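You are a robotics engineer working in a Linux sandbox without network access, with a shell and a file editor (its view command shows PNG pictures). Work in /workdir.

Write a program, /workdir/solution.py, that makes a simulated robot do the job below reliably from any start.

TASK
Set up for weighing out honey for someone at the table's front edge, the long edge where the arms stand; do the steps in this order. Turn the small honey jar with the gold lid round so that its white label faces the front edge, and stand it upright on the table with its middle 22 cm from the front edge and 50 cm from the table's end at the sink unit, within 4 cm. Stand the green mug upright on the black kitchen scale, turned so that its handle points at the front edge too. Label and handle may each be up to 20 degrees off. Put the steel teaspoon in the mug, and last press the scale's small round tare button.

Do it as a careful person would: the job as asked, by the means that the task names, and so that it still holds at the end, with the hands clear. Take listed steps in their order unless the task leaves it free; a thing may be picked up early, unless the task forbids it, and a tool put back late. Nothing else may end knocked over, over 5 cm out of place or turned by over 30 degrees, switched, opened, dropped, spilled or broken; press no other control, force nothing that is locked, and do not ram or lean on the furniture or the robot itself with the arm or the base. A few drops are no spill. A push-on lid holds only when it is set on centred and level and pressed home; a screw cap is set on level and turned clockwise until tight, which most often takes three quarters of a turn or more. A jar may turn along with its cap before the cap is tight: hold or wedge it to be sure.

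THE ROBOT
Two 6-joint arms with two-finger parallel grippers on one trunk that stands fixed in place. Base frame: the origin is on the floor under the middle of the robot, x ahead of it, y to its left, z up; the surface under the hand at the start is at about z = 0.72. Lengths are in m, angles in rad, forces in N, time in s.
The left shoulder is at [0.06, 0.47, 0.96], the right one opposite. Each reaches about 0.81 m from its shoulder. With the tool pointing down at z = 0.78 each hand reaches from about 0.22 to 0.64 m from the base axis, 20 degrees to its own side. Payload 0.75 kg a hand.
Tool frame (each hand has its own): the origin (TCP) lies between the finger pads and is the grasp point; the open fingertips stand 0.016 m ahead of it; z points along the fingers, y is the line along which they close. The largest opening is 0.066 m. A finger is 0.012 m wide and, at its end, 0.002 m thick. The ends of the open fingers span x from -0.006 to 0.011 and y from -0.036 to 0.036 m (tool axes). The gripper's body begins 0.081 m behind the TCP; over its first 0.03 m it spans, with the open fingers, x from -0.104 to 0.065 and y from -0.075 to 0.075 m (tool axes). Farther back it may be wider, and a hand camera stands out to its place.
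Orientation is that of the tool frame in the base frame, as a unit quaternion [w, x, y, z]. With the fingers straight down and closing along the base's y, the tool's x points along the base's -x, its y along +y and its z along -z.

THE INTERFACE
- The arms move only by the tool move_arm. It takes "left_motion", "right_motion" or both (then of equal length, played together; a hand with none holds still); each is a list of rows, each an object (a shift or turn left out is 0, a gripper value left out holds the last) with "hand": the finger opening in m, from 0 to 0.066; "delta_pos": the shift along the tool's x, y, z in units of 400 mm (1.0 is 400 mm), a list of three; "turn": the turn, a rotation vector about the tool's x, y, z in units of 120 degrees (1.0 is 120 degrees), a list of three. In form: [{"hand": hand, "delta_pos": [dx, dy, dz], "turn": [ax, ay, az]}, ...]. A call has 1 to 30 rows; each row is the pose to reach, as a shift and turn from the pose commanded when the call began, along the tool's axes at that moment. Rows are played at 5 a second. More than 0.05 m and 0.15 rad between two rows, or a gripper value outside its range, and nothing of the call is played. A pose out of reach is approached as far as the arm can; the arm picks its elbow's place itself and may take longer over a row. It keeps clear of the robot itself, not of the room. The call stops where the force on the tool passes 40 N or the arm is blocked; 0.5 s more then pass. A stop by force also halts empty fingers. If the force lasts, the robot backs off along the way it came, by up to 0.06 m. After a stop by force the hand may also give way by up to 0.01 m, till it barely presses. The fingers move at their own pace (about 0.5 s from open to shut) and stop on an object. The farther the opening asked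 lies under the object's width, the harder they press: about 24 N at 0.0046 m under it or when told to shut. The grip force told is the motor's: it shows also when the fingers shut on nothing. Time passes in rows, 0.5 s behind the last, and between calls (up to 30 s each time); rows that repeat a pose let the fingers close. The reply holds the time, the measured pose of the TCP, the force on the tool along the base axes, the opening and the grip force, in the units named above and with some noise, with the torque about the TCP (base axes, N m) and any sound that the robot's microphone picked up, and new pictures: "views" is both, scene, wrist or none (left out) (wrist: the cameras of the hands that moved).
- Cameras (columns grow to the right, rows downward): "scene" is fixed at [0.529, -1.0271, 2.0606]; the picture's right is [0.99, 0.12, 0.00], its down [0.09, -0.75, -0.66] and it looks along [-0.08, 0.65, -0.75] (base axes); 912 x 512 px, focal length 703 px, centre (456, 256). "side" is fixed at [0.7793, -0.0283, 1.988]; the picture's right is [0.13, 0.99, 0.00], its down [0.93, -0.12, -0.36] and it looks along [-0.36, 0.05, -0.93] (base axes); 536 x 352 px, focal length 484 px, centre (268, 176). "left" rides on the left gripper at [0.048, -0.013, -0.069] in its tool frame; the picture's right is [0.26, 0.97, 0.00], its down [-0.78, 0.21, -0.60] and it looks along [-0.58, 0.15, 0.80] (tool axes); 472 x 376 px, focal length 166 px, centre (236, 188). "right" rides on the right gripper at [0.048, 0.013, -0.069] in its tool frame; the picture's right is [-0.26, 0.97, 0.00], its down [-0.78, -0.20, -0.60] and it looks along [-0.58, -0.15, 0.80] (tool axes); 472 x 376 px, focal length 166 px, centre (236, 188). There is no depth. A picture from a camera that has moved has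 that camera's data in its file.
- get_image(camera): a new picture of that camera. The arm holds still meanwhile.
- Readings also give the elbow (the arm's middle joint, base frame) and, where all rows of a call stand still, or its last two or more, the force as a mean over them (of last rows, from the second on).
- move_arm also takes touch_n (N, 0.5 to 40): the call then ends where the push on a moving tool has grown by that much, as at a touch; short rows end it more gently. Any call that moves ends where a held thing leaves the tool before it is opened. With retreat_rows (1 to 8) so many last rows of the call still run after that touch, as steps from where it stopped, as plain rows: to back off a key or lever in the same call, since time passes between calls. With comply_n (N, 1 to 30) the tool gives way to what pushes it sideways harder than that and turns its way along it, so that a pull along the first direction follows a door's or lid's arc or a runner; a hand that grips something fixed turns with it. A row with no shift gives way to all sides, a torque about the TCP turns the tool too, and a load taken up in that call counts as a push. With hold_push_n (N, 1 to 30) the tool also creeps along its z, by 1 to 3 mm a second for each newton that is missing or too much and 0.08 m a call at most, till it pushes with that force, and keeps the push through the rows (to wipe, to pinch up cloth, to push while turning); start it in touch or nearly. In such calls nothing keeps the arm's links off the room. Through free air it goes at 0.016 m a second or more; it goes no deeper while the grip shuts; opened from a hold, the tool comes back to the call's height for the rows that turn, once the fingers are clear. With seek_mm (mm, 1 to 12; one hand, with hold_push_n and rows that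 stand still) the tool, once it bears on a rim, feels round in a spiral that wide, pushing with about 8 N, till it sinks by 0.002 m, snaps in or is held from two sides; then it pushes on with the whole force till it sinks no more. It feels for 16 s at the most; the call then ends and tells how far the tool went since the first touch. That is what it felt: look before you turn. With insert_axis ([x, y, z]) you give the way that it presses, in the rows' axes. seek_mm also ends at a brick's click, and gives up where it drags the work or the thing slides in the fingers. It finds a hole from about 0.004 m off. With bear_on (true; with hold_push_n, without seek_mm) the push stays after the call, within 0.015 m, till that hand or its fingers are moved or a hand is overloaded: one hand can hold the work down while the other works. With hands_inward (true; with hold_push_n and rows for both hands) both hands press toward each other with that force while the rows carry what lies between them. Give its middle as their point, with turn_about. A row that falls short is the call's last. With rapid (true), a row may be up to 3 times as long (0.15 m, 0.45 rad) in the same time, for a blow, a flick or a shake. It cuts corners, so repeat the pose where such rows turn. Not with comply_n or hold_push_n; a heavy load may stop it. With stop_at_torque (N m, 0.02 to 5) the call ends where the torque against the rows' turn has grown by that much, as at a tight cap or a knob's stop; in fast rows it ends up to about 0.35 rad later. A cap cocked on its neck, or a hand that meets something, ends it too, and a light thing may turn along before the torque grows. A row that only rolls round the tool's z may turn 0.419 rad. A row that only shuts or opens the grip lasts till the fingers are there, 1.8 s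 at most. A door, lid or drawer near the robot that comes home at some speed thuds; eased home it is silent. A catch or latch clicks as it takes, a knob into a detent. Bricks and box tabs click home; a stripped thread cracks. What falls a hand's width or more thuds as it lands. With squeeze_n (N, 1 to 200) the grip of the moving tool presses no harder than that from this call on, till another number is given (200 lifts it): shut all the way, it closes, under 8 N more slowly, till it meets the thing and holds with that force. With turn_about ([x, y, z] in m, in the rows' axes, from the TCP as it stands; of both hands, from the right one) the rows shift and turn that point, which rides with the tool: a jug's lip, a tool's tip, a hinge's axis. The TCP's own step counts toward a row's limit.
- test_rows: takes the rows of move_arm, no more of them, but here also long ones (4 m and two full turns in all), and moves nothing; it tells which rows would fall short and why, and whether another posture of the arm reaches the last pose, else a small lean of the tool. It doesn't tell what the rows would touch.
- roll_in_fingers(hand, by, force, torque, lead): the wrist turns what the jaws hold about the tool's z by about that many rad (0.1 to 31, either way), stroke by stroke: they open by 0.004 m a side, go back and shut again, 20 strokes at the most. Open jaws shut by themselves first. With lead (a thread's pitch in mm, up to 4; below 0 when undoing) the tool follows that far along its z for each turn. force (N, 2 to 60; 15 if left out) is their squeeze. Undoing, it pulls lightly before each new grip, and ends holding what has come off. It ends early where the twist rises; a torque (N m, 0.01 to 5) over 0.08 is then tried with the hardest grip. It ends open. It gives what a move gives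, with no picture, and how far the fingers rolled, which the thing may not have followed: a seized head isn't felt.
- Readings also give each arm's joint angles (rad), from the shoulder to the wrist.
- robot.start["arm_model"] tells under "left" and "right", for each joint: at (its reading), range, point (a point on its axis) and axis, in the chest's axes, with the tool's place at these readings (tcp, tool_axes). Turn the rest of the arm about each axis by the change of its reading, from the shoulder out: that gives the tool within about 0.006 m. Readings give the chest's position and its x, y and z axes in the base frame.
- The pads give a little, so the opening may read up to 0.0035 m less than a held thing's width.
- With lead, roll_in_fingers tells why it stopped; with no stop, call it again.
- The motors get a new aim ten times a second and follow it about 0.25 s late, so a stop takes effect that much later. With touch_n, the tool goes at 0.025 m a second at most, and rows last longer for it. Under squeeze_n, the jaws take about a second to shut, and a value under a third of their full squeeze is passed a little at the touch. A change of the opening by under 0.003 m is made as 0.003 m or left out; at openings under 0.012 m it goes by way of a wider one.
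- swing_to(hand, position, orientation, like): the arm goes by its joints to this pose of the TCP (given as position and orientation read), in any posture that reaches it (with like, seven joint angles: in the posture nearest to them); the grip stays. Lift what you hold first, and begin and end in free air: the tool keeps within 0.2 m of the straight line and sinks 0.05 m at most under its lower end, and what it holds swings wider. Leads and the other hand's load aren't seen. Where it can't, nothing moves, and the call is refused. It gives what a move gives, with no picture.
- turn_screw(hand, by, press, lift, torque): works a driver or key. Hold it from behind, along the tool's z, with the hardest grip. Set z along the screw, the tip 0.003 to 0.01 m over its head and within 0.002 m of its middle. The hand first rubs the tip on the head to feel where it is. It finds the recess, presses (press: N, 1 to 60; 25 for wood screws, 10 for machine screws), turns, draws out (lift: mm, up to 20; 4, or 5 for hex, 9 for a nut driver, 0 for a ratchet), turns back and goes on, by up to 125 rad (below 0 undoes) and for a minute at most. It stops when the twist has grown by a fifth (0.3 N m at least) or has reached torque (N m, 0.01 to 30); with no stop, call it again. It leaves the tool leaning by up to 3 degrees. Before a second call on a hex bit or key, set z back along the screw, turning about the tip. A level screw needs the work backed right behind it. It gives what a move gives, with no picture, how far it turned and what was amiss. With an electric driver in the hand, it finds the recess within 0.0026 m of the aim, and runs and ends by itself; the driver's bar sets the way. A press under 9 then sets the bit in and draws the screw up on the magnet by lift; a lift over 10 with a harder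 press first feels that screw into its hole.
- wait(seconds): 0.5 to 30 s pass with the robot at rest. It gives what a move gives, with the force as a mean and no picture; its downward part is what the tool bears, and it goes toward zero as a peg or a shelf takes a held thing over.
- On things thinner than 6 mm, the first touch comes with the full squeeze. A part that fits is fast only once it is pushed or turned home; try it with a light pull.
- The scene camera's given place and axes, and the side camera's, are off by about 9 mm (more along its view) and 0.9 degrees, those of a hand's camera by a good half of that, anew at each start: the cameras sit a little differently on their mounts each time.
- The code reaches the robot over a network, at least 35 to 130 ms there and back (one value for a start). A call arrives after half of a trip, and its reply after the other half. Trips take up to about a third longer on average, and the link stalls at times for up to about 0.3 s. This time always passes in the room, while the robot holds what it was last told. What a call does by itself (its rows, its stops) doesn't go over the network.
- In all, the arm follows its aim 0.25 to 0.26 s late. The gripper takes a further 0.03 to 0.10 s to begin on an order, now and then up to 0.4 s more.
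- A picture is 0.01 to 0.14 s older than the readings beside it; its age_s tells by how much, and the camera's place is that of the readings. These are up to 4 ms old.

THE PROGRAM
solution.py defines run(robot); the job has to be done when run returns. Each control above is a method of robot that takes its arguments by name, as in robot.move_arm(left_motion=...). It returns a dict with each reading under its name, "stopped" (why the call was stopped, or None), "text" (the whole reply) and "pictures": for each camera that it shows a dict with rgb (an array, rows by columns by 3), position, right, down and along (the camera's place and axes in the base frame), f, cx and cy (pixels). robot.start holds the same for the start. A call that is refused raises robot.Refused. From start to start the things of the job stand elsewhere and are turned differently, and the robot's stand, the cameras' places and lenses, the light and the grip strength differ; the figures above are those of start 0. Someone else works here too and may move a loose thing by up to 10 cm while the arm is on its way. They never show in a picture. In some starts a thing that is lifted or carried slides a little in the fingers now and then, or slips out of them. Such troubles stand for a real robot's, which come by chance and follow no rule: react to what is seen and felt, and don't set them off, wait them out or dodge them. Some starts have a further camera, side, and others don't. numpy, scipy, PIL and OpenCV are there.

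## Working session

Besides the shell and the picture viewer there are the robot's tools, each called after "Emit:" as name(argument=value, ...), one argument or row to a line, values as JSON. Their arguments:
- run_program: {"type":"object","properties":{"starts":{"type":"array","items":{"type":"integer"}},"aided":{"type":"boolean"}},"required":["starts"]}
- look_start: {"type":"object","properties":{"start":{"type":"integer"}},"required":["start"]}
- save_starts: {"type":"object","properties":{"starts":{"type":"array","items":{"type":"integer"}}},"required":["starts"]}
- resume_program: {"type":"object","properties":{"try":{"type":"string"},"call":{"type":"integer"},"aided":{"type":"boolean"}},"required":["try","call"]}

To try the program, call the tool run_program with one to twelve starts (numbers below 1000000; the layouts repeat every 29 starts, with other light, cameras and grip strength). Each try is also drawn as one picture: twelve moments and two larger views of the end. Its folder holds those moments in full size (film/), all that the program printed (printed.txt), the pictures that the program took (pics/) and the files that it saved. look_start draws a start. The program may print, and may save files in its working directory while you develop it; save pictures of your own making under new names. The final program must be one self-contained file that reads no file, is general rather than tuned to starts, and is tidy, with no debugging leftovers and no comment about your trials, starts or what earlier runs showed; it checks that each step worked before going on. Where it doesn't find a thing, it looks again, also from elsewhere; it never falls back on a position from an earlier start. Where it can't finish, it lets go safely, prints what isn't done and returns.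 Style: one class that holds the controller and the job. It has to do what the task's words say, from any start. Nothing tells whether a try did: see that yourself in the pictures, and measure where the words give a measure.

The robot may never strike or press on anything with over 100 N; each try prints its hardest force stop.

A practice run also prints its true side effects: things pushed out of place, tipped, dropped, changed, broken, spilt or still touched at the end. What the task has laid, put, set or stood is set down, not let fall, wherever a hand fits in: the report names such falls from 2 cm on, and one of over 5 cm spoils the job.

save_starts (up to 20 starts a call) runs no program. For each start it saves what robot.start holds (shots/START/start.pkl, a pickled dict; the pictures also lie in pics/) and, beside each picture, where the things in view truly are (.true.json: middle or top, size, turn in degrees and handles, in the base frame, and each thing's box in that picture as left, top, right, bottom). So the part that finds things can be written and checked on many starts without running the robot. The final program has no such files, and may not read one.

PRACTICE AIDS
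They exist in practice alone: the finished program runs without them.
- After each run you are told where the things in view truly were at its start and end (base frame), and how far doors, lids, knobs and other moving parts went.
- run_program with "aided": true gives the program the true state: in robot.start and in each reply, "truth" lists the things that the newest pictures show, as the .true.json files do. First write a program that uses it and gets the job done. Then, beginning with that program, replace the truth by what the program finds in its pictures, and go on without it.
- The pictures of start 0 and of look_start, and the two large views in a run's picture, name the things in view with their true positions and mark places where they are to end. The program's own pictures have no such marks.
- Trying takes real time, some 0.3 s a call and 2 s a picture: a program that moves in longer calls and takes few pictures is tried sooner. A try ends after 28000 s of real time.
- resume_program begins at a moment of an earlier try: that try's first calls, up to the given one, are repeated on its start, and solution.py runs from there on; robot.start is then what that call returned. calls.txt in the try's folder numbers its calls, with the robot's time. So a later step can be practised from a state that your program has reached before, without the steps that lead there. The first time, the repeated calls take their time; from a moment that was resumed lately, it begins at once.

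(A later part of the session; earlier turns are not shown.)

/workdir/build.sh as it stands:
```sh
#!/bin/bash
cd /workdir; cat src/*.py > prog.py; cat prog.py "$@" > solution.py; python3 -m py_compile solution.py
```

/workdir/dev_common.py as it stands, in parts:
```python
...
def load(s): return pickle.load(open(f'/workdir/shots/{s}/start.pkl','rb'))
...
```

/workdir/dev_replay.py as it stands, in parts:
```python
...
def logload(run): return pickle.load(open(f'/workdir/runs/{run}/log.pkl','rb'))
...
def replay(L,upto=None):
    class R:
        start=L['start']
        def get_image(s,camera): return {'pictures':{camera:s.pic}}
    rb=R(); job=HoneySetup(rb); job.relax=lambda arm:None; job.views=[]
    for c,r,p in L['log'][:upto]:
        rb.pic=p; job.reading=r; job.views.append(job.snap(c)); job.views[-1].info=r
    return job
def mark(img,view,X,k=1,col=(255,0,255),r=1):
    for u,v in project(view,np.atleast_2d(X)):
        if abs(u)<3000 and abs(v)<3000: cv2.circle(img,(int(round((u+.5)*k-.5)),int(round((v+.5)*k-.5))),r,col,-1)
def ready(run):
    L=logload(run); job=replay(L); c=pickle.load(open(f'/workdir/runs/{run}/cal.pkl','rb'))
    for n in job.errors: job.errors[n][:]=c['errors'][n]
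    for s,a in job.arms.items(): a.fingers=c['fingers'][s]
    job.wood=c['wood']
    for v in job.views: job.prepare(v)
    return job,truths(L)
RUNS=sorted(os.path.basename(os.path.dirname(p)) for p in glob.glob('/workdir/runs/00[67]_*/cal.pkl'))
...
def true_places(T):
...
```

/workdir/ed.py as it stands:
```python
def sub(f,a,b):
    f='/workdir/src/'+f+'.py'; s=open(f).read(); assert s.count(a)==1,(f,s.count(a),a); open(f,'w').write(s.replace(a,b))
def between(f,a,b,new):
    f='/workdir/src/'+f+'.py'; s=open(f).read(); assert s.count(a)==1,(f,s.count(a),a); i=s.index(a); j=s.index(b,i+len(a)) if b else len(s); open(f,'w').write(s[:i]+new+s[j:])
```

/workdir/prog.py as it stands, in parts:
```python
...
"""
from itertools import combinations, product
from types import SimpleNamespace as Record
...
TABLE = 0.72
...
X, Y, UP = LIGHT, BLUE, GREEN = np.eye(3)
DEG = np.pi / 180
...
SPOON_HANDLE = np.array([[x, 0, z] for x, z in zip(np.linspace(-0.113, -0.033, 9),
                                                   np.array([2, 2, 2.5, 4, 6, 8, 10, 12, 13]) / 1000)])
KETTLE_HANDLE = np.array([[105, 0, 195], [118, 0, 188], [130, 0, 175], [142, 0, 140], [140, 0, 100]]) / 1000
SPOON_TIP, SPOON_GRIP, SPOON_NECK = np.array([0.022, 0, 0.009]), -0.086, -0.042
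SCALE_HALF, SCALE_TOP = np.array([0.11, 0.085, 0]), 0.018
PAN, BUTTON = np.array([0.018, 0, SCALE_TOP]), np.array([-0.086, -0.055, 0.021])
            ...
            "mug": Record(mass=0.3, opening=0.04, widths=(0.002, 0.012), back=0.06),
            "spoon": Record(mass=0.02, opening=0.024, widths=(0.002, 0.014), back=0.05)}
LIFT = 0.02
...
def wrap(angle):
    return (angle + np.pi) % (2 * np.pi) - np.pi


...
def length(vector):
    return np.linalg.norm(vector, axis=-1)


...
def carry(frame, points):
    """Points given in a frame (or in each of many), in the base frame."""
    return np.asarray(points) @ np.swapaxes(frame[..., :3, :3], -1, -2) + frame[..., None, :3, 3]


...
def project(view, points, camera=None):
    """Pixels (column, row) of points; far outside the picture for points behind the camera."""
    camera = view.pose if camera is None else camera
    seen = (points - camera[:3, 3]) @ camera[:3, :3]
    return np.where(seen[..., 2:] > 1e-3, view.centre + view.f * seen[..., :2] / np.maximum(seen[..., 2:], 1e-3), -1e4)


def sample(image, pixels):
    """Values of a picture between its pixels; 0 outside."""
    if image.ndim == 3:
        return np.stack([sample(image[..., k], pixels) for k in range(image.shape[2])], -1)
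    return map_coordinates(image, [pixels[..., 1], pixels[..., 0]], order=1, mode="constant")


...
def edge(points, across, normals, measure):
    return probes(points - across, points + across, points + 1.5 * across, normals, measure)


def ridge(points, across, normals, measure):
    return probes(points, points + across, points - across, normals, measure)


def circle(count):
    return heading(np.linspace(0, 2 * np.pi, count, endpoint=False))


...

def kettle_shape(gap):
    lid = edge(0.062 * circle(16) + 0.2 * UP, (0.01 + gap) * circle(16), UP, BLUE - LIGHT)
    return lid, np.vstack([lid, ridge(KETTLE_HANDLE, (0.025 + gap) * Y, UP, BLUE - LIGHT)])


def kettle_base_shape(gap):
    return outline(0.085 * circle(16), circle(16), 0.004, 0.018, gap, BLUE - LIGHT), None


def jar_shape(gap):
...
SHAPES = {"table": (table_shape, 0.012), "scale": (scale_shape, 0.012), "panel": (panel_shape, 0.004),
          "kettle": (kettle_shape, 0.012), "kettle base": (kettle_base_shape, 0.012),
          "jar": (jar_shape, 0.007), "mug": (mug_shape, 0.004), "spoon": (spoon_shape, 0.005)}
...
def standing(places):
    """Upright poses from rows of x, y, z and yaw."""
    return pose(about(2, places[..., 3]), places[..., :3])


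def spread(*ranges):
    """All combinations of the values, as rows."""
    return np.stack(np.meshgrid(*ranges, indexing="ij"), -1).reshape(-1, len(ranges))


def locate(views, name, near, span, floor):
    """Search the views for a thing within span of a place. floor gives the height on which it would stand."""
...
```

```bash
cd /workdir && cat src/c_views.py && cat dev_replay.py pv.py && ls runs
```

```text
# ---------------------------------------------------------------- pictures

def blur(image, sigma):
    return cv2.GaussianBlur(image, (0, 0), sigma)


def project(view, points, camera=None):
    """Pixels (column, row) of points; far outside the picture for points behind the camera."""
    camera = view.pose if camera is None else camera
    seen = (points - camera[:3, 3]) @ camera[:3, :3]
    return np.where(seen[..., 2:] > 1e-3, view.centre + view.f * seen[..., :2] / np.maximum(seen[..., 2:], 1e-3), -1e4)


def sample(image, pixels):
    """Values of a picture between its pixels; 0 outside."""
    if image.ndim == 3:
        return np.stack([sample(image[..., k], pixels) for k in range(image.shape[2])], -1)
    return map_coordinates(image, [pixels[..., 1], pixels[..., 0]], order=1, mode="constant")


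def level_grid(corner, shape, step, height):
    rows, columns = np.mgrid[:shape[0], :shape[1]]
    return np.stack([corner[0] + rows * step, corner[1] + columns * step, np.full(shape, height)], -1)


def remap(image, pixels):
    return cv2.remap(image, np.clip(pixels, -1e4, 1e4).astype(np.float32), None, cv2.INTER_LINEAR)


def camera_pose(view, error):
    """A camera's true pose. For a hand, error holds joint offsets, a shift of the arm and one of the mount."""
    if view.arm is None:
        return view.mount @ nudge(error)
    return shifted(forward(view.arm, view.joints + error[:6])[0], error[6:9]) @ view.mount @ nudge(error[9:])


def lens(view):
    """A hand camera's pose in the axes of the fingers."""
    return pose(origin=-view.arm.fingers) @ view.mount @ nudge(view.arm.error[9:])


def clear_of_fingers(view):
    clear = np.ones(view.rgb.shape[:2], np.uint8)
    if view.arm is not None:
        for hull in on_fingers(FINGER_HULL, view.opening):
            cv2.fillConvexPoly(clear, cv2.convexHull(np.int32(project(view, hull, lens(view)).round())), 0)
    return cv2.erode(clear, np.ones((5, 5), np.uint8), borderValue=0).astype(np.float32)


def without(view, hull):
    """The view with everything blanked out that lies before or behind these points' hull."""
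    clear, pixels = view.clear.copy(), project(view, hull)
    if np.abs(pixels).max() < 5000:
        cv2.fillConvexPoly(clear, cv2.convexHull(np.int32(pixels.round())), 0)
    return Record(**{**vars(view), "layers": np.dstack([view.layers[..., :3], clear])})


def wood_colour(views):
    """The table's colour in one camera: the commonest one among the yellowish points of its top."""
    points = level_grid((0.25, -0.25), (50, 70), 0.01, TABLE).reshape(-1, 3)
    colours = np.vstack([sample(view.rgb, project(view, points))[sample(view.clear, project(view, points)) > 0.5]
                         for view in views])
    yellow = colours[:, :2].min(1) - colours[:, 2]
    return np.median(colours[yellow > 0.5 * np.percentile(yellow, 90)], 0)


def add_colours(view, wood):
    """Colour measures that are 0 on the wood, whatever the camera's cast: light, blue and green."""
    colour = np.log((blur(view.rgb, 0.6) / wood + 0.06) / 1.06)
    view.light = colour.mean(2)
    view.blue = colour[..., 2] - colour[..., :2].mean(2)
    view.green = colour[..., 1] - colour[..., 0]
    view.wood = np.float32((np.abs(blur(view.blue, 1) + 0.05) < 0.25) & (np.abs(blur(view.green, 1)) < 0.12)
                           & (view.light > -1.0))
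    view.layers = np.dstack([view.light, view.blue, view.green, view.clear])


def strongest_edges(image, pixels, normals, reach):
    """Along each normal, the place where the picture rises most steeply, and by how much."""
    steps = np.arange(-reach - 1, reach + 1.01, 0.2)
    profile = sample(image, pixels[:, None] + steps[:, None] * normals[:, None])
    rise = profile[:, 10:] - profile[:, :-10]
    return pixels + steps[5:-5][rise.argmax(1)][:, None] * normals, rise.max(1)


# ---------------------------------------------------------------- calibration

def find_fingers(views):
    """Points on the fingers' outline, where one hand's pictures show them, and the outline's normals."""
    view = views[0]
    image = blur(np.percentile([each.rgb.mean(2) for each in views], 85, axis=0).astype(np.float32), 0.7)
    points, along = [], []
    for side, edge in zip((1, -1), on_fingers(FINGER_EDGE, view.opening)):
        for a, b, shares in zip(edge, edge[1:], (np.linspace(0, 0.9, 12), np.linspace(0.25, 0.75, 5),
                                                 np.linspace(0.1, 1, 14))):
            points += [a + share * (b - a) for share in shares]
            along += [side * (b - a)] * len(shares)
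    points, camera = np.array(points), lens(view)
    tangents = project(view, points + 0.01 * np.array(along), camera) - project(view, points, camera)
    normals = tangents[:, ::-1] * [1, -1] / length(tangents)[:, None]
    shifts = np.array(list(product(np.linspace(-0.012, 0.012, 17), np.linspace(-0.012, 0.012, 17),
                                   np.linspace(-0.022, 0.022, 23)))) @ camera[:3, :3].T
    pixels = project(view, points + shifts[:, None], camera)
    contrast = np.minimum(sample(image, pixels + 2 * normals) - sample(image, pixels - 2 * normals), 60)
    edges, rise = strongest_edges(image, pixels[contrast.sum(1).argmax()], normals, 4)
    return points[rise > 15], edges[rise > 15], normals[rise > 15]


def finger_misfit(view, outline, error, shift=0.0):
    points, edges, normals = outline
    return ((project(view, points + shift, view.mount @ nudge(error[9:])) - edges) * normals).sum(1)


def table_texture(view, step, only_wood):
    """The table top as this view shows it from above, without slow changes of light, and where that is valid."""
    grid = level_grid((0.15, -0.6), (int(0.85 / step), int(1.25 / step)), step, TABLE)
    pixels, offset = project(view, grid), grid - view.pose[:3, 3]
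    usable = view.clear * cv2.erode(view.wood, np.ones((3, 3), np.uint8)) if only_wood else view.clear
    valid = np.float32((remap(usable, pixels) > 0.95) & (length(offset) ** 2 / -offset[..., 2] / view.f < 0.012))
    image = remap(view.light if only_wood else view.light - view.blue, pixels) * valid
    fine, coarse = (blur(image, sigma) / (blur(valid, sigma) + 1e-6) for sigma in (1.1, 4))
    limit = 0.06 if only_wood else 0.15
    return Record(grid=grid, valid=valid, image=np.clip(fine - coarse, -limit, limit) * valid)


def match_textures(first, second, step, search, half=14):
    """Patches of one texture found in the other: both places on the table, and a 2 x 2 weight."""
    shared = cv2.blur(first.valid * second.valid, (2 * half + 1,) * 2) > 0.85
    wide, matches = half + search, []
    for i, j in product(*(range(wide, size - wide, 18 if step < 0.002 else 9) for size in shared.shape)):
        if not shared[i, j]:
            continue
        score = cv2.matchTemplate(second.image[i - wide:i + wide + 1, j - wide:j + wide + 1],
                                  first.image[i - half:i + half + 1, j - half:j + half + 1], cv2.TM_CCORR_NORMED)
        peak = np.array(np.unravel_index(score.argmax(), score.shape))
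        if score.max() < 0.55 or peak.min() == 0 or peak.max() == 2 * search:
            continue
        c = score[peak[0] - 1:peak[0] + 2, peak[1] - 1:peak[1] + 2]
        cross = (c[2, 0] + c[0, 2] - c[0, 0] - c[2, 2]) / 4
        curve = np.array([[2 * c[1, 1] - c[0, 1] - c[2, 1], cross], [cross, 2 * c[1, 1] - c[1, 0] - c[1, 2]]])
        sharpness, directions = np.linalg.eigh(curve)
        if sharpness[0] < 0.003:
            continue
        rest = np.linalg.solve(curve, [(c[2, 1] - c[0, 1]) / 2, (c[1, 2] - c[1, 0]) / 2])
        if np.abs(rest).max() < 1:
            weight = (directions * np.sqrt(sharpness / (1.02 - c[1, 1]))).T * 2 / step
            matches.append((first.grid[i, j], first.grid[i, j] + step * np.append(peak - search + rest, 0), weight))
    return matches


def on_table(cameras, rays):
    """Where rays, given in their cameras' axes, meet the table top."""
    rays = np.einsum("nij,nj->ni", cameras[:, :3, :3], rays)
    return cameras[:, :2, 3] + rays[:, :2] * ((TABLE - cameras[:, 2, 3]) / rays[:, 2])[:, None]


def adjust_cameras(views, errors, outlines, step, search, only_wood):
    """Change the cameras' errors till the views agree about the table. Gives each camera's count of good matches."""
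    textures = [table_texture(view, step, only_wood) for view in views]
    pairs, rays, weights = [], [], []
    for pair in combinations(range(len(views)), 2):
        for *places, weight in match_textures(textures[pair[0]], textures[pair[1]], step, search):
            pairs.append(pair)
            rays.append([(place - views[k].pose[:3, 3]) @ views[k].pose[:3, :3] for k, place in zip(pair, places)])
            weights.append(weight)
    if not pairs:
        return dict.fromkeys(errors, 0)
    pairs, rays, weights = np.array(pairs), np.array(rays), np.array(weights)
    mount = [0.6 * DEG] * 3 + [0.004, 0.004, 0.009]
    spread = np.concatenate([[0.3 * DEG] * 3 + [3 * DEG] * 3 + [0.007] * 3 + mount if name in HANDS
                             else 1.7 * np.array(mount) for name in errors])
    cuts = np.cumsum([len(error) for error in errors.values()])[:-1]
    sample_view = {view.name: view for view in views}

    def misfit(numbers):
        trial = dict(zip(errors, np.split(numbers * spread, cuts)))
        cameras = np.array([camera_pose(view, trial[view.name]) for view in views])
        apart = on_table(cameras[pairs[:, 0]], rays[:, 0]) - on_table(cameras[pairs[:, 1]], rays[:, 1])
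        fingers = [finger_misfit(sample_view[name], outline, trial[name]) for name, outline in outlines.items()]
        return np.concatenate([np.einsum("nij,nj->ni", weights, apart).ravel(), *fingers])

    numbers = np.concatenate(list(errors.values())) / spread
    for tolerance in np.geomspace(search, 1, 8):
        rest = misfit(numbers)
        slopes = np.array([misfit(numbers + 1e-4 * unit) - rest for unit in np.eye(len(numbers))]) / 1e-4
        trust = 0.1 / (1 + (rest / tolerance) ** 2) ** 2
        trust[2 * len(pairs):] *= 10
        numbers -= np.linalg.solve((slopes * trust) @ slopes.T + np.eye(len(numbers)), (slopes * trust) @ rest + numbers)
    for error, new in zip(errors.values(), np.split(numbers * spread, cuts)):
        error[:] = new
    good = pairs[length(misfit(numbers)[:2 * len(pairs)].reshape(-1, 2)) < 1]
    return {name: sum(views[k].name == name for k in good.ravel()) for name in errors}
import pickle, numpy as np, cv2, time, importlib, glob, os
import prog
from prog import *
from dev_common import grid
def logload(run): return pickle.load(open(f'/workdir/runs/{run}/log.pkl','rb'))
def truths(L):
    d={}
    for t in L['start'].get('truth',[]): d[t['name']]=t
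    for c,r,p in L['log']:
        for t in r.get('truth',[]): d.setdefault(t['name'],t)
    return d
def replay(L,upto=None):
    class R:
        start=L['start']
        def get_image(s,camera): return {'pictures':{camera:s.pic}}
    rb=R(); job=HoneySetup(rb); job.relax=lambda arm:None; job.views=[]
    for c,r,p in L['log'][:upto]:
        rb.pic=p; job.reading=r; job.views.append(job.snap(c)); job.views[-1].info=r
    return job
def mark(img,view,X,k=1,col=(255,0,255),r=1):
    for u,v in project(view,np.atleast_2d(X)):
        if abs(u)<3000 and abs(v)<3000: cv2.circle(img,(int(round((u+.5)*k-.5)),int(round((v+.5)*k-.5))),r,col,-1)
def ready(run):
    L=logload(run); job=replay(L); c=pickle.load(open(f'/workdir/runs/{run}/cal.pkl','rb'))
    for n in job.errors: job.errors[n][:]=c['errors'][n]
    for s,a in job.arms.items(): a.fingers=c['fingers'][s]
    job.wood=c['wood']
    for v in job.views: job.prepare(v)
    return job,truths(L)
RUNS=sorted(os.path.basename(os.path.dirname(p)) for p in glob.glob('/workdir/runs/00[67]_*/cal.pkl'))
np.set_printoptions(precision=3,suppress=True,linewidth=160)
from dev_common import mugc
def true_places(T):
    d={}
    t=T['pale worktable top']['top']; d['table']=[t[0]-.373,t[1]-.731,TABLE,0]
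    c=np.array(T['kitchen scale']['centre']); d['scale']=d['panel']=[c[0],c[1],TABLE,np.radians(T['kitchen scale']['yaw']+90)]
    d['kettle']=[t[0]+.031,t[1]+.199,TABLE,-145*DEG]; d['kettle base']=[t[0]+.102,t[1]-.14,TABLE,0]
    j=T['honey jar']; d['jar']=[*j['centre'][:2],j['centre'][2]-.048,np.radians(j['yaw']-90)]
    d['mug']=[*mugc(T)[:2],T['mug']['centre'][2]-.047,np.radians(T['mug']['yaw'])]
    s=T['teaspoon']; a=np.radians(s['yaw']); d['spoon']=[*(np.array(s['centre'])+.048*heading(a))[:2],s['centre'][2]-.007,a]
    return {k:np.array(v,float) for k,v in d.items()}
# pv.py RUN:idx,idx ... [-c name] crop round a true thing
from dev_replay import *
import sys
ims=[]; crop=None; K=2.5; H=80
for a in sys.argv[1:]:
    if ':' not in a: crop=a; continue
    run,idx=a.split(':'); L=logload(run); idx=[int(i) for i in idx.split(',')]
    job=replay(dict(start=L['start'],log=[L['log'][i] for i in idx])); c=pickle.load(open(f'runs/{run}/cal.pkl','rb'))
    for n in job.errors: job.errors[n][:]=c['errors'][n]
    for s,a in job.arms.items(): a.fingers=c['fingers'][s]
    job.wood=c['wood']
    for i,v in zip(idx,job.views):
        job.prepare(v); im=np.uint8(np.clip(v.rgb*1.2,0,255)); pl=v.info['places']
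        if 'spoon' in pl: mark(im,v,carry(standing(pl['spoon']),body_points('spoon')),r=0)
        im=cv2.resize(im,(472,376)); cv2.putText(im,'%s %d'%(run,i),(5,15),0,.5,(255,255,255)); ims.append(im)
while len(ims)%4: ims.append(ims[0]*0)
cv2.imwrite('v/a.png',np.vstack([np.hstack(ims[i:i+4]) for i in range(0,len(ims),4)])[...,::-1])
003_start0
004_start2
004_start5
005_start0
006_start0
006_start3
006_start4
006_start6
006_start8
006_start9
007_start11
008_start0
008_start4
009_start0
009_start14
009_start9
010_start0
010_start4
011_start0
012_start0
013_start0
013_start3
013_start8
014_start1
014_start15
014_start3
014_start6
014_start8
014_start9
015_start10
015_start12
015_start13
015_start2
015_start5
015_start7
016_start0
016_start13
016_start4
016_start8
```

```bash
cd /workdir && ls runs/016_start13 && cat runs/016_start13/printed.txt | tail -30 && grep -n -E "STOP|TROUBLE|spot kettle" runs/016_start13/trace.txt | cut -c1-220 | head -30; cat devgrip.py
```

```text
calls.txt
film
film.png
pics
printed.txt
res.pkl
solution.py


import pickle, traceback
def run(robot):
    global SPOON_GRIP
    job=HoneySetup(robot); res=[]; extra={}
    class Spy:
        start=robot.start; Refused=robot.Refused; truth=None
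        def move_arm(s,**k): return robot.move_arm(**k,**extra)
        def swing_to(s,**k): return robot.swing_to(**k)
        def get_image(s,camera):
            r=robot.get_image(camera=camera); s.truth=[t for t in r.get('truth',[]) if t['name']=='teaspoon']; return r
    job.robot=Spy(); job.glance=lambda m:None; HANDLING['spoon'].back=.08
    rng=np.random.default_rng(int(abs(robot.start['left_position'][0])*1e5))
    job.find_all()
    combos=[(a,q) for a in (-.086,-.074) for q in (200,12)]*4
    for along,squeeze in combos:
        rec=dict(along=along,squeeze=squeeze); res.append(rec)
        try:
            SPOON_GRIP=along; extra['squeeze_n']=squeeze
            tools,costs=grips('spoon'); arm=job.arms['left']
            m=job.merits(arm,'spoon',standing(job.places['spoon'][None]))[0]-costs+rng.random(len(costs))*.5
            m[50:]=-np.inf; m[np.arange(100)%5>0]=-np.inf; g=tools[m.argmax()]
            move=Record(name='spoon',arm=arm,grip=g); rec['tilt']=round(np.degrees(np.arcsin(-g[2,0]))); rec['yaw']=round(bearing(-g[:3,0])/DEG)
            try:
                job.take(move); rec['before']=job.robot.truth; rec['w0']=job.width(arm); rec['f']=job.reading['left_finger_force']; rec['z']=carry(job.tool(arm),[TIP])[0,2]
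                t0=job.tool(arm)
                job.line(arm,shifted(t0,.035*UP),.007); rec['w1']=job.width(arm)
                job.snap('left'); rec['a']=(job.robot.truth,job.tool(arm))
                for k in range(2):
                    job.line(arm,shifted(t0,.04*UP+.05*Y*(-1)**k),.015)
                job.line(arm,shifted(t0,.03*UP),.015); rec['w2']=job.width(arm)
                job.snap('left'); rec['b']=(job.robot.truth,job.tool(arm))
            except RuntimeError as e: rec['trouble']=str(e)[:70]
            extra['squeeze_n']=200
            job.let_go(move); job.find('spoon')
        except Exception: rec['error']=traceback.format_exc()[-200:]
    pickle.dump(res,open('res.pkl','wb'))grep: runs/016_start13/trace.txt: No such file or directory
```

View /workdir/runs/016_start13/film.png

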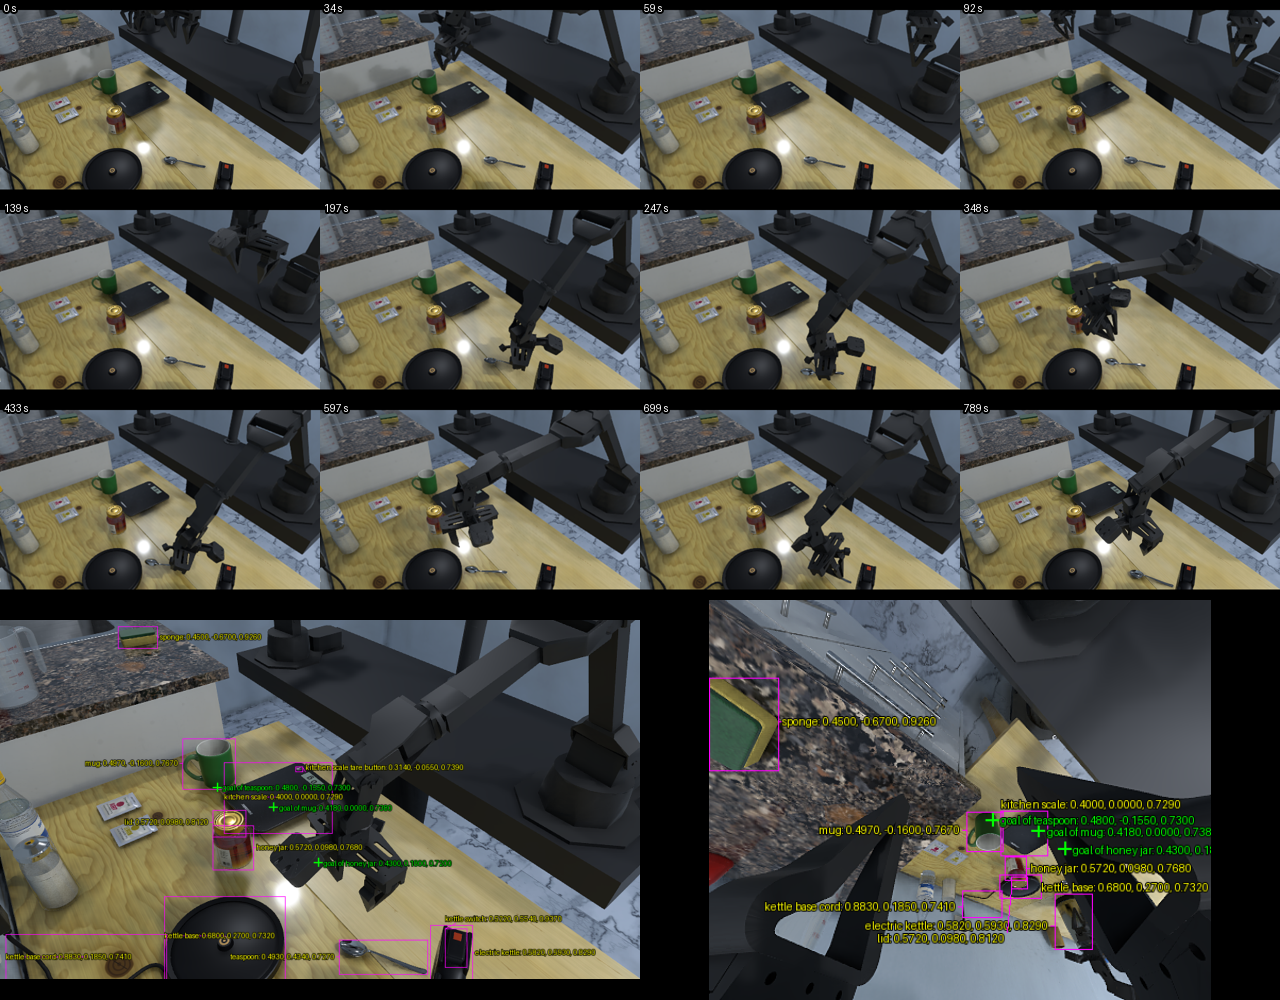

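```bash
cd /workdir && ls runs/016_start13/pics | wc -l; ls runs/016_start13/pics | tail -12; grep -n -i -E "stop" runs/016_start13/calls.txt | head; head -5 runs/016_start13/calls.txt; wc -l runs/016_start13/calls.txt; python3 -c "
import json
for t in json.load(open('shots/13/pics/000_scene.true.json')) if False else []: print(t)
"; ls shots/13 shots/13/pics
```

```text
180
533_left.json
533_left.png
539_left.json
539_left.png
542_left.json
542_left.png
545_left.json
545_left.png
563_left.json
563_left.png
566_left.json
566_left.png
1 1.3 s swing_to
2 6.2 s move_arm
3 10.8 s move_arm
4 11.6 s swing_to
5 16.4 s move_arm
516 runs/016_start13/calls.txt
shots/13:
pics
start.pkl

shots/13/pics:
000_left.json
000_left.png
000_left.true.json
000_right.json
000_right.png
000_right.true.json
000_scene.json
000_scene.png
000_scene.true.json
000_side.json
000_side.png
000_side.true.json
```

```bash
cd /workdir && cat > t30.py <<'E'
from dev_replay import *
import sys
runs=RUNS+[os.path.basename(p) for p in sorted(glob.glob('runs/01[45]_*'))]
ims=[]
for run in runs:
    job,T=ready(run); tp=true_places(T); views=job.views[:16]
    n=[i for i,v in enumerate(job.views) if v.name=='scene'][0]; views=job.views[:n+1]+[v for v in job.views[n+1:n+2] if v.name=='side']
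    f=locate(views,'kettle',(0.52,0.05),(0.28,0.62),lambda _:TABLE)
    print(run,len(views),(f.place-tp['kettle'])*[1e3,1e3,1e3,1/DEG],round(f.score,2),round(f.seen,2), [ (k,np.round(np.array(T[k]['centre'])-tp['kettle'][:3],3)) for k in T if 'switch' in k])
    if run in ('015_start13','014_start1'):
        for v in views:
            c=project(v,tp['kettle'][:3]+[-.05,-.03,.15])
            if 0<c[0]<v.rgb.shape[1] and 0<c[1]<v.rgb.shape[0]:
                im=np.uint8(np.clip(v.rgb*1.3,0,255)); mark(im,v,carry(standing(tp['kettle']),KETTLE_HANDLE),r=1)
                pad=cv2.copyMakeBorder(im,100,100,100,100,0); x,y=np.int32(c)
                ims.append(cv2.resize(pad[y:y+200,x:x+200],(400,400)))
while len(ims)%4: ims.append(ims[0]*0)
cv2.imwrite('v/a.png',np.vstack([np.hstack(ims[i:i+4]) for i in range(0,len(ims),4)])[...,::-1])
E
python3 t30.py
```

```text
bash:  4940 Killed                     python3 t30.py
```

```bash
cd /workdir && free -g | head -2; nproc; python3 - <<'E'
import re
s=open('dev_replay.py').read()
s=s.replace("def ready(run):\n    L=logload(run); job=replay(L);","def ready(run,upto=None):\n    L=logload(run); job=replay(L,upto);")
open('dev_replay.py','w').write(s)
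E
sed -i 's/ready(run)/ready(run,18)/' t30.py; python3 -u t30.py
```

```text
               total        used        free      shared  buff/cache   available
Mem:               3           0           3           0           0           3
2
006_start0 16 [-11.641   6.401   0.      2.436] 0.49 0.75 [('kettle switch', array([-0.087, -0.061,  0.217]))]
006_start3 16 [16.544  4.5    0.    -3.136] 0.47 0.56 [('kettle switch', array([-0.087, -0.061,  0.217]))]
006_start4 16 [ 6.061 15.75   0.    30.495] 0.35 0.92 [('kettle switch', array([-0.087, -0.061,  0.217]))]
006_start6 16 [-7.794  1.26   0.     5.25 ] 0.53 1.38 [('kettle switch', array([-0.087, -0.061,  0.217]))]
006_start8 16 [-1.706 11.71   0.     3.905] 0.5 0.61 [('kettle switch', array([-0.087, -0.061,  0.217]))]
006_start9 16 [-9.976  3.109  0.    14.543] 0.47 1.15 [('kettle switch', array([-0.087, -0.061,  0.217]))]
007_start11 16 [ 2.591 10.699  0.     6.08 ] 0.43 0.64 [('kettle switch', array([-0.087, -0.061,  0.217]))]
014_start1 16 [ 1.87   8.77   0.    -0.451] 0.45 0.51 [('kettle switch', array([-0.087, -0.061,  0.217]))]
014_start15 16 [ 8.075  7.811  0.    -3.452] 0.33 0.37 [('kettle switch', array([-0.087, -0.061,  0.217]))]
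014_start3 16 [15.251  2.509  0.    -2.196] 0.45 0.6 [('kettle switch', array([-0.087, -0.061,  0.217]))]
014_start6 16 [-7.46   1.41   0.     6.328] 0.59 1.51 [('kettle switch', array([-0.087, -0.061,  0.217]))]
014_start8 16 [-0.92  11.409  0.     3.731] 0.5 0.69 [('kettle switch', array([-0.087, -0.061,  0.217]))]
014_start9 16 [-9.761  2.83   0.    14.595] 0.48 1.09 [('kettle switch', array([-0.087, -0.061,  0.217]))]
015_start10 16 [-7.19  -1.675  0.     4.742] 0.5 0.87 [('kettle switch', array([-0.087, -0.061,  0.217]))]
015_start12 16 [-1.461  7.51   0.    -1.244] 0.48 0.77 [('kettle switch', array([-0.087, -0.061,  0.217]))]
015_start13 16 [-9.411 15.85   0.     7.775] 0.48 0.38 [('kettle switch', array([-0.087, -0.061,  0.217]))]
015_start2 16 [2.214 5.51  0.    3.362] 0.47 0.68 [('kettle switch', array([-0.087, -0.061,  0.217]))]
015_start5 16 [ 0.244  9.796  0.    -2.337] 0.51 0.92 [('kettle switch', array([-0.087, -0.061,  0.217]))]
015_start7 16 [6.091 7.811 0.    3.214] 0.5 0.88 [('kettle switch', array([-0.087, -0.061,  0.217]))]
```

View /workdir/v/a.png

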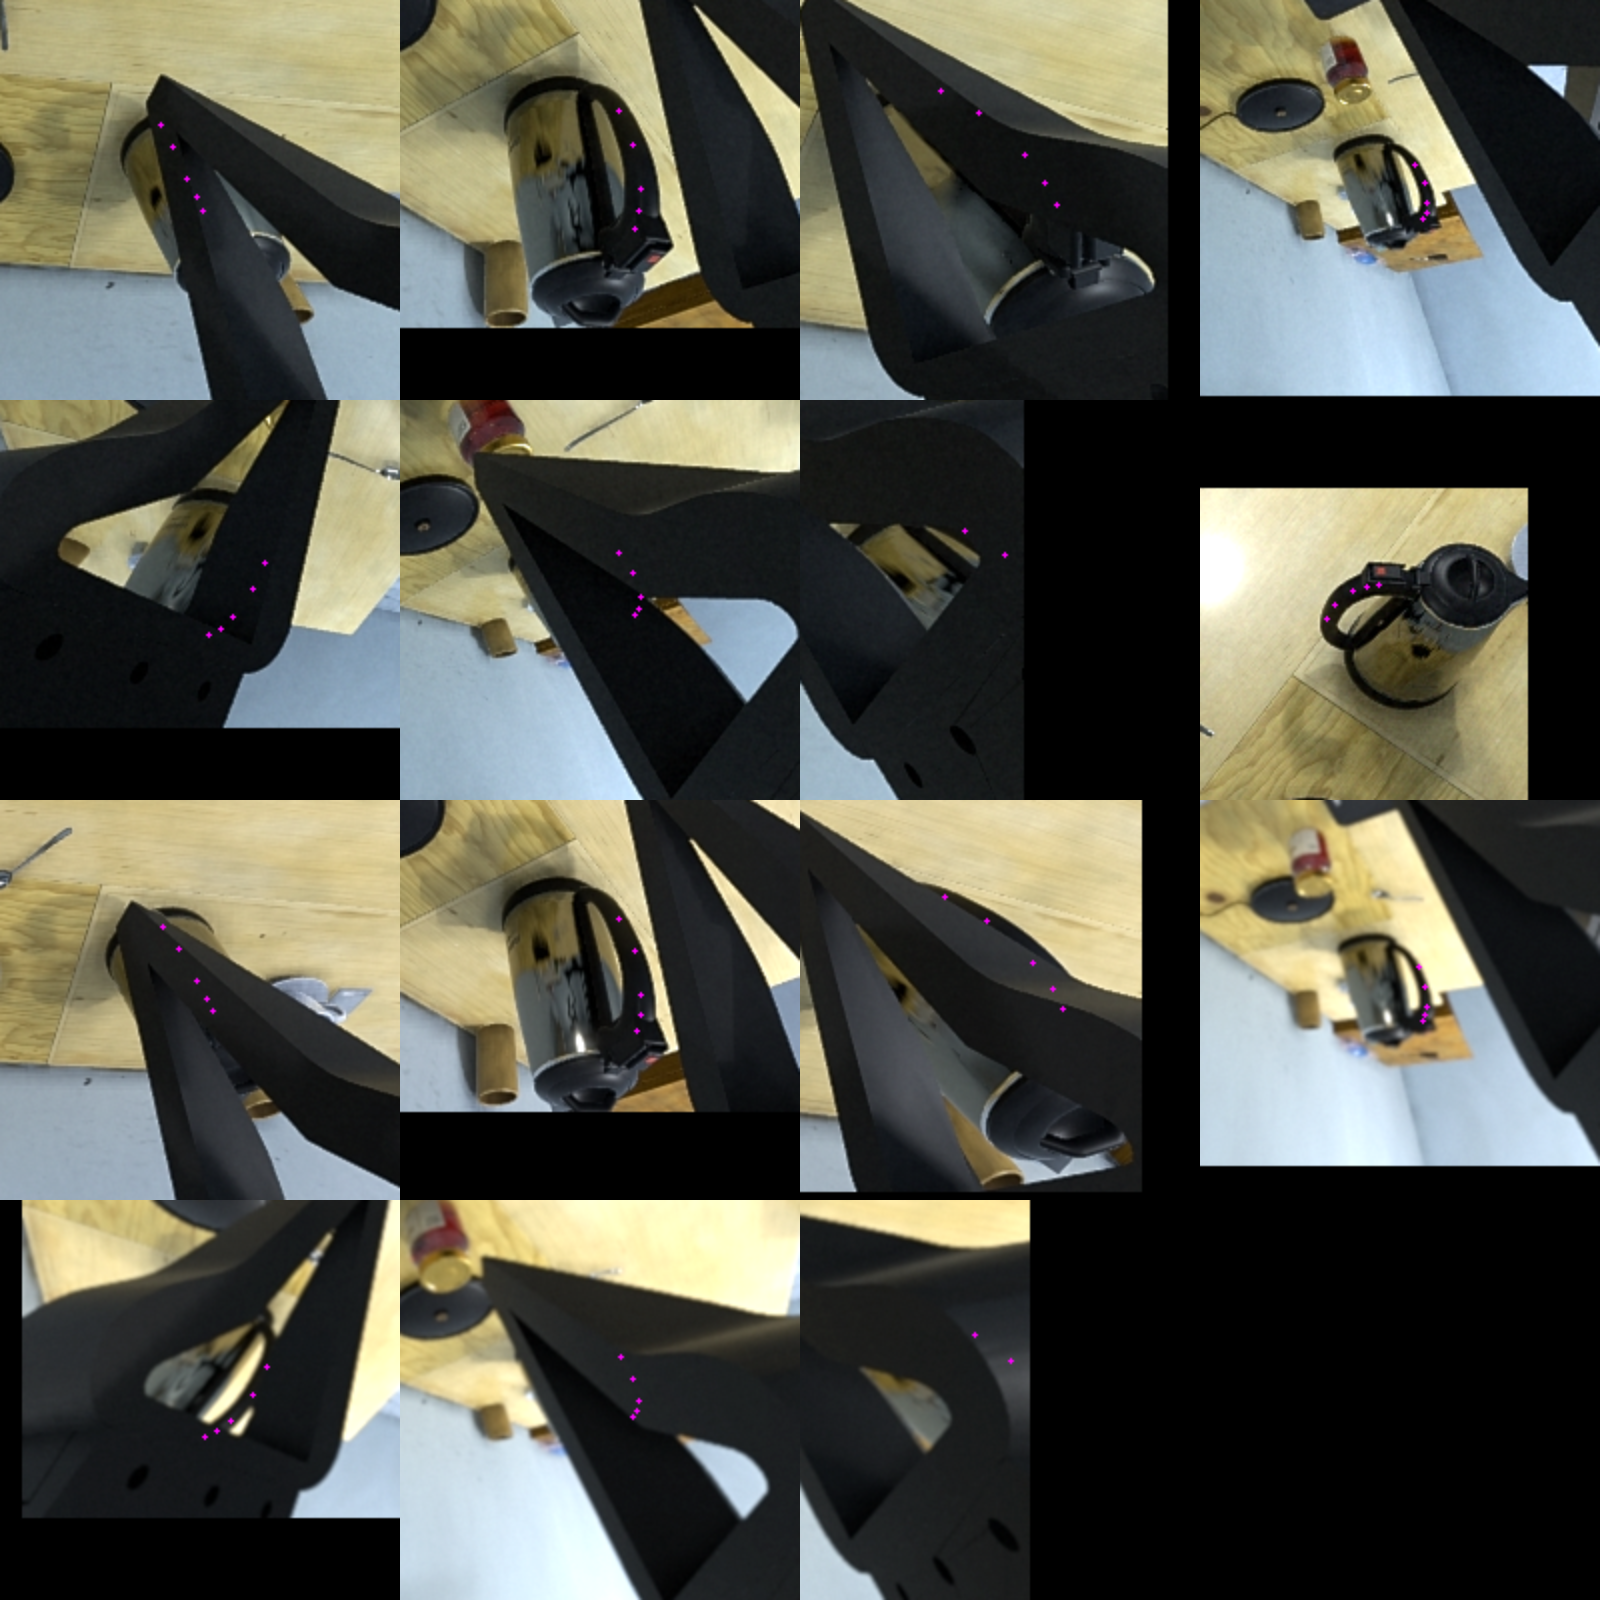

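```bash
cd /workdir && cat > t31.py <<'E'
from dev_replay import *
import sys
runs=['006_start0','006_start4','007_start11']+[os.path.basename(p) for p in sorted(glob.glob('runs/01[45]_*'))]
def variant(foot,sw,rl=.062,zl=.2,rf=.08):
    def shape(gap):
        out=circle(16)
        lid = edge(rl * out + zl * UP, (0.01 + gap) * out, UP, BLUE - LIGHT)
        parts=[lid]
        if foot: parts.append(edge(rf*out+0.003*UP, gap*(out-UP), out, BLUE-LIGHT))
        core=np.vstack(parts)
        parts.append(ridge(KETTLE_HANDLE, (0.025 + gap) * Y, UP, BLUE - LIGHT))
        if sw: parts+= [ridge(np.array([.106,0,.219]), (0.008 + gap) * circle(2*sw)[:sw], UP, -3*GREEN)]
        return core,np.vstack(parts)
    return shape
V={'old':variant(0,0),'foot':variant(1,0),'foot78':variant(1,0,rf=.076),'sw':variant(0,4),'both':variant(1,4),'both76':variant(1,4,rf=.076)}
R={k:[] for k in V}
for run in runs:
    job,T=ready(run,18); tp=true_places(T)
    n=[i for i,v in enumerate(job.views) if v.name=='scene'][0]; views=job.views[:n+1]+[v for v in job.views[n+1:n+2] if v.name=='side']
    for k,sh in V.items():
        SHAPES['kettle']=(sh,.012)
        f=locate(views,'kettle',(0.52,0.05),(0.28,0.62),lambda _:TABLE)
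        h=carry(standing(f.place),[[.14,0,0]])[0]-carry(standing(tp['kettle']),[[.14,0,0]])[0]
        R[k].append([*(f.place-tp['kettle'])[:2]*1e3,wrap(f.place[3]-tp['kettle'][3])/DEG,length(h)*1e3,f.score*100])
for k in V:
    a=np.array(R[k]); print(k,'mean',a.mean(0).round(1),'max',np.abs(a).max(0).round(1),'minscore',a[:,4].min().round(), 'handle',a[:,3].round())
E
python3 -u t31.py
```

```text
old mean [-0.4  7.5  4.9 15.4 46.6] max [15.3 15.8 30.5 70.1 59.1] minscore 33.0 handle [ 8. 70. 12. 10. 15. 14. 11.  6. 27. 11. 11.  3.  7. 15. 11.]
foot mean [-1.4 -5.2  2.8 15.5 45.9] max [ 12.8   9.8  45.4 104.5  54.2] minscore 36.0 handle [ 16.   3.   2.   4.   6.  11.  11.   9.  24. 104.   9.   8.   3.   9.  14.]
foot78 mean [-3.1 -7.6 -7.  33.9 44.4] max [ 14.9  11.4 144.8 259.1  55. ] minscore 34.0 handle [ 19.  10.   5. 259.   7.  11.  11.   7.  17. 104.  10.   9.   8.  11.  21.]
sw mean [-7.2  1.3  3.1  7.4 47.7] max [19.3  9.4  7.6 16.  62.5] minscore 42.0 handle [16.  4.  4.  5.  5. 11.  8.  2.  5.  9.  9. 10.  4.  9.  8.]
both mean [-2.5 -5.  -1.6  7.6 48.4] max [13.7 11.8  5.1 16.8 59.6] minscore 38.0 handle [17.  5.  3.  9.  7.  6.  8.  5.  4. 11. 11. 10.  1. 10.  6.]
both76 mean [-2.4 -7.8 -2.5  8.3 47. ] max [13.7 12.   5.8 16.9 57.4] minscore 39.0 handle [17.  6.  4.  9.  6.  6. 10.  8.  5. 11. 14. 11.  4. 11.  4.]
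```

```bash
cd /workdir && cp -r src src_v015 && python3 - <<'E'
from ed import *
between('d_find','def kettle_shape(gap):','def kettle_base_shape','''def kettle_shape(gap):
    out = circle(16)
    body = np.vstack([edge(0.062 * out + 0.2 * UP, (0.01 + gap) * out, UP, BLUE - LIGHT),
                      edge(0.08 * out + 0.003 * UP, gap * (out - UP), out, BLUE - LIGHT)])
    return body, np.vstack([body, ridge(KETTLE_HANDLE, (0.025 + gap) * Y, UP, BLUE - LIGHT),
                            ridge(KETTLE_SWITCH, (0.008 + gap) * out[:8:2], UP, -3 * GREEN)])


''')
sub('a_head','''SPOON_TIP, SPOON_GRIP, SPOON_NECK = np.array([0.022, 0, 0.009]), -0.086, -0.042
''','''KETTLE_SWITCH = np.array([0.106, 0, 0.219])
SPOON_TIP, SPOON_GRIP, SPOON_NECK, SPOON_BALANCE = np.array([0.022, 0, 0.009]), -0.086, -0.042, -0.04
SPOON_UNDERSIDE = np.vstack([SPOON_HANDLE - 0.002 * UP, [[-0.02, 0, 0.007], [-0.01, 0, 0.002], [0, 0, 0], [0.01, 0, 0.002], SPOON_TIP]])
''')
sub('a_head','widths=(0.002, 0.014), back=0.05)','widths=(0.002, 0.014), back=0.08)')
sub('a_head','from itertools import combinations, product','from itertools import combinations, cycle, product')
E
grep -n -E "pic |spot spoon" runs/015_start2/trace.txt | sed -n 60,110p | cut -c1-150
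```

```text
(no output)
```

```bash
cd /workdir && cat > t32.py <<'E'
from dev_replay import *
for run in sorted(glob.glob('runs/01[345]_*')):
    run=os.path.basename(run); L=logload(run); last=None; out=[]
    for i,(c,r,p) in enumerate(L['log']):
        for t in r.get('truth',[]):
            if t['name']=='teaspoon' and not any('insert' in s for s in r.get('stack',[])):
                key=tuple(np.round(t['centre'],3))
                if key!=last: out.append([i,i,key,t['size'],t['yaw']]); last=key
                out[-1][1]=i
    print(run,len(L['log']))
    for o in out: print('   ',o[0],o[1],np.array(o[2]),o[3],o[4])
E
python3 -u t32.py | cut -c1-120
```

```text
013_start0 34
    0 21 [0.367 0.281 0.727] [0.14, 0.029, 0.014] 44.0
    22 25 [0.317 0.211 0.727] [0.14, 0.029, 0.014] 45.0
    29 33 [ 0.435 -0.06   0.806] [0.14, 0.029, 0.014] 152.0
013_start3 43
    0 42 [0.466 0.258 0.727] [0.14, 0.029, 0.014] -6.0
013_start8 30
    0 25 [0.317 0.3   0.727] [0.14, 0.029, 0.014] 167.0
    27 29 [0.418 0.201 0.727] [0.14, 0.029, 0.014] 3.0
014_start1 56
    0 41 [0.396 0.286 0.727] [0.14, 0.029, 0.014] -176.0
    48 55 [ 0.437 -0.063  0.808] [0.14, 0.029, 0.014] 145.0
014_start15 64
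    0 49 [0.323 0.221 0.727] [0.14, 0.029, 0.014] 85.0
    56 63 [ 0.42  -0.068  0.807] [0.14, 0.029, 0.014] 92.0
014_start3 55
    0 40 [0.466 0.258 0.727] [0.14, 0.029, 0.014] -6.0
    47 54 [ 0.475 -0.115  0.808] [0.14, 0.029, 0.014] 98.0
014_start6 63
    0 41 [0.452 0.157 0.727] [0.14, 0.029, 0.014] 15.0
    42 47 [0.302 0.147 0.727] [0.14, 0.029, 0.014] 91.0
    54 62 [ 0.442 -0.254  0.809] [0.14, 0.029, 0.014] 167.0
014_start8 49
    0 34 [0.317 0.3   0.727] [0.14, 0.029, 0.014] 167.0
    41 48 [ 0.44  -0.054  0.808] [0.14, 0.029, 0.014] 152.0
014_start9 61
    0 36 [0.461 0.311 0.727] [0.14, 0.029, 0.014] -16.0
    37 46 [0.399 0.289 0.727] [0.14, 0.029, 0.014] -18.0
    53 60 [ 0.486 -0.01   0.807] [0.14, 0.029, 0.014] 154.0
015_start10 77
    0 35 [0.504 0.388 0.727] [0.14, 0.029, 0.014] -173.0
    37 42 [0.509 0.366 0.727] [0.14, 0.029, 0.014] -179.0
    44 49 [0.483 0.356 0.727] [0.14, 0.029, 0.014] 176.0
    51 56 [0.494 0.238 0.727] [0.14, 0.029, 0.014] 143.0
    57 62 [0.458 0.269 0.727] [0.14, 0.029, 0.014] -180.0
    69 76 [ 0.418 -0.019  0.81 ] [0.14, 0.029, 0.014] 95.0
015_start12 412
    0 34 [0.345 0.286 0.727] [0.14, 0.029, 0.014] 87.0
    36 411 [ 0.373 -0.028  0.802] [0.14, 0.029, 0.014] 104.0
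015_start13 67
    0 34 [0.471 0.378 0.727] [0.14, 0.029, 0.014] -48.0
    36 41 [0.473 0.379 0.727] [0.14, 0.029, 0.014] -51.0
    42 47 [0.48  0.39  0.727] [0.14, 0.029, 0.014] -51.0
    48 53 [0.477 0.394 0.727] [0.14, 0.029, 0.014] -50.0
    59 66 [ 0.413 -0.015  0.808] [0.14, 0.029, 0.014] 72.0
015_start2 49
    0 41 [0.446 0.353 0.727] [0.14, 0.029, 0.014] 57.0
    43 48 [0.375 0.07  0.737] [0.14, 0.029, 0.014] 69.0
015_start5 82
    0 34 [0.397 0.282 0.727] [0.14, 0.029, 0.014] -142.0
    36 41 [0.434 0.24  0.727] [0.14, 0.029, 0.014] -162.0
    43 48 [0.438 0.244 0.727] [0.14, 0.029, 0.014] -164.0
    49 54 [0.439 0.236 0.727] [0.14, 0.029, 0.014] -161.0
    55 60 [0.44  0.248 0.727] [0.14, 0.029, 0.014] -173.0
    62 67 [0.437 0.217 0.727] [0.14, 0.029, 0.014] -150.0
    74 81 [ 0.412 -0.073  0.809] [0.14, 0.029, 0.014] 88.0
015_start7 89
    0 30 [0.363 0.294 0.727] [0.14, 0.029, 0.014] 93.0
    31 31 [0.375 0.353 0.727] [0.14, 0.029, 0.014] 93.0
    32 88 [0.379 0.386 0.727] [0.14, 0.029, 0.014] 92.0
```

```bash
cd /workdir && ./build.sh devrun.py && cat > t33.py <<'E'
from dev_replay import *
job,T=ready('015_start2'); ims=[]
for v in job.views[43:49]:
    c=project(v,np.array([.375,.07,.737])); x,y=np.int32(c)
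    row=[]
    for im in (v.rgb*1.3, np.dstack([(v.light+2.5)*70]*3), np.dstack([v.blue*200]*3)):
        pad=cv2.copyMakeBorder(np.uint8(np.clip(im,0,255)),90,90,90,90,0); row.append(cv2.resize(pad[y:y+180,x:x+180],(300,300)))
    ims.append(np.vstack(row))
    pl=v.info['places']['scale']; pts=carry(standing(pl),spread(np.linspace(-.05,.09,8),np.linspace(-.07,.07,8),[.018]))
    val=sample(v.layers,project(v,pts)); val=val[val[:,3]>.9]
    if len(val): print(v.name,np.percentile(val[:,0],[10,50,90]),np.percentile(val[:,1],[10,50,90]))
cv2.imwrite('v/a.png',np.hstack(ims)[...,::-1])
E
python3 t33.py
```

```text
left [-1.654 -1.179 -0.006] [0.337 0.495 0.595]
left [-1.514 -1.175 -0.001] [0.374 0.51  0.606]
left [-1.579 -1.308 -0.143] [0.085 0.53  0.6  ]
left [-1.472 -1.193 -0.357] [0.124 0.479 0.607]
left [-1.658 -1.373 -0.704] [0.18  0.542 0.579]
left [-1.635 -1.344 -0.305] [0.19  0.47  0.599]
```

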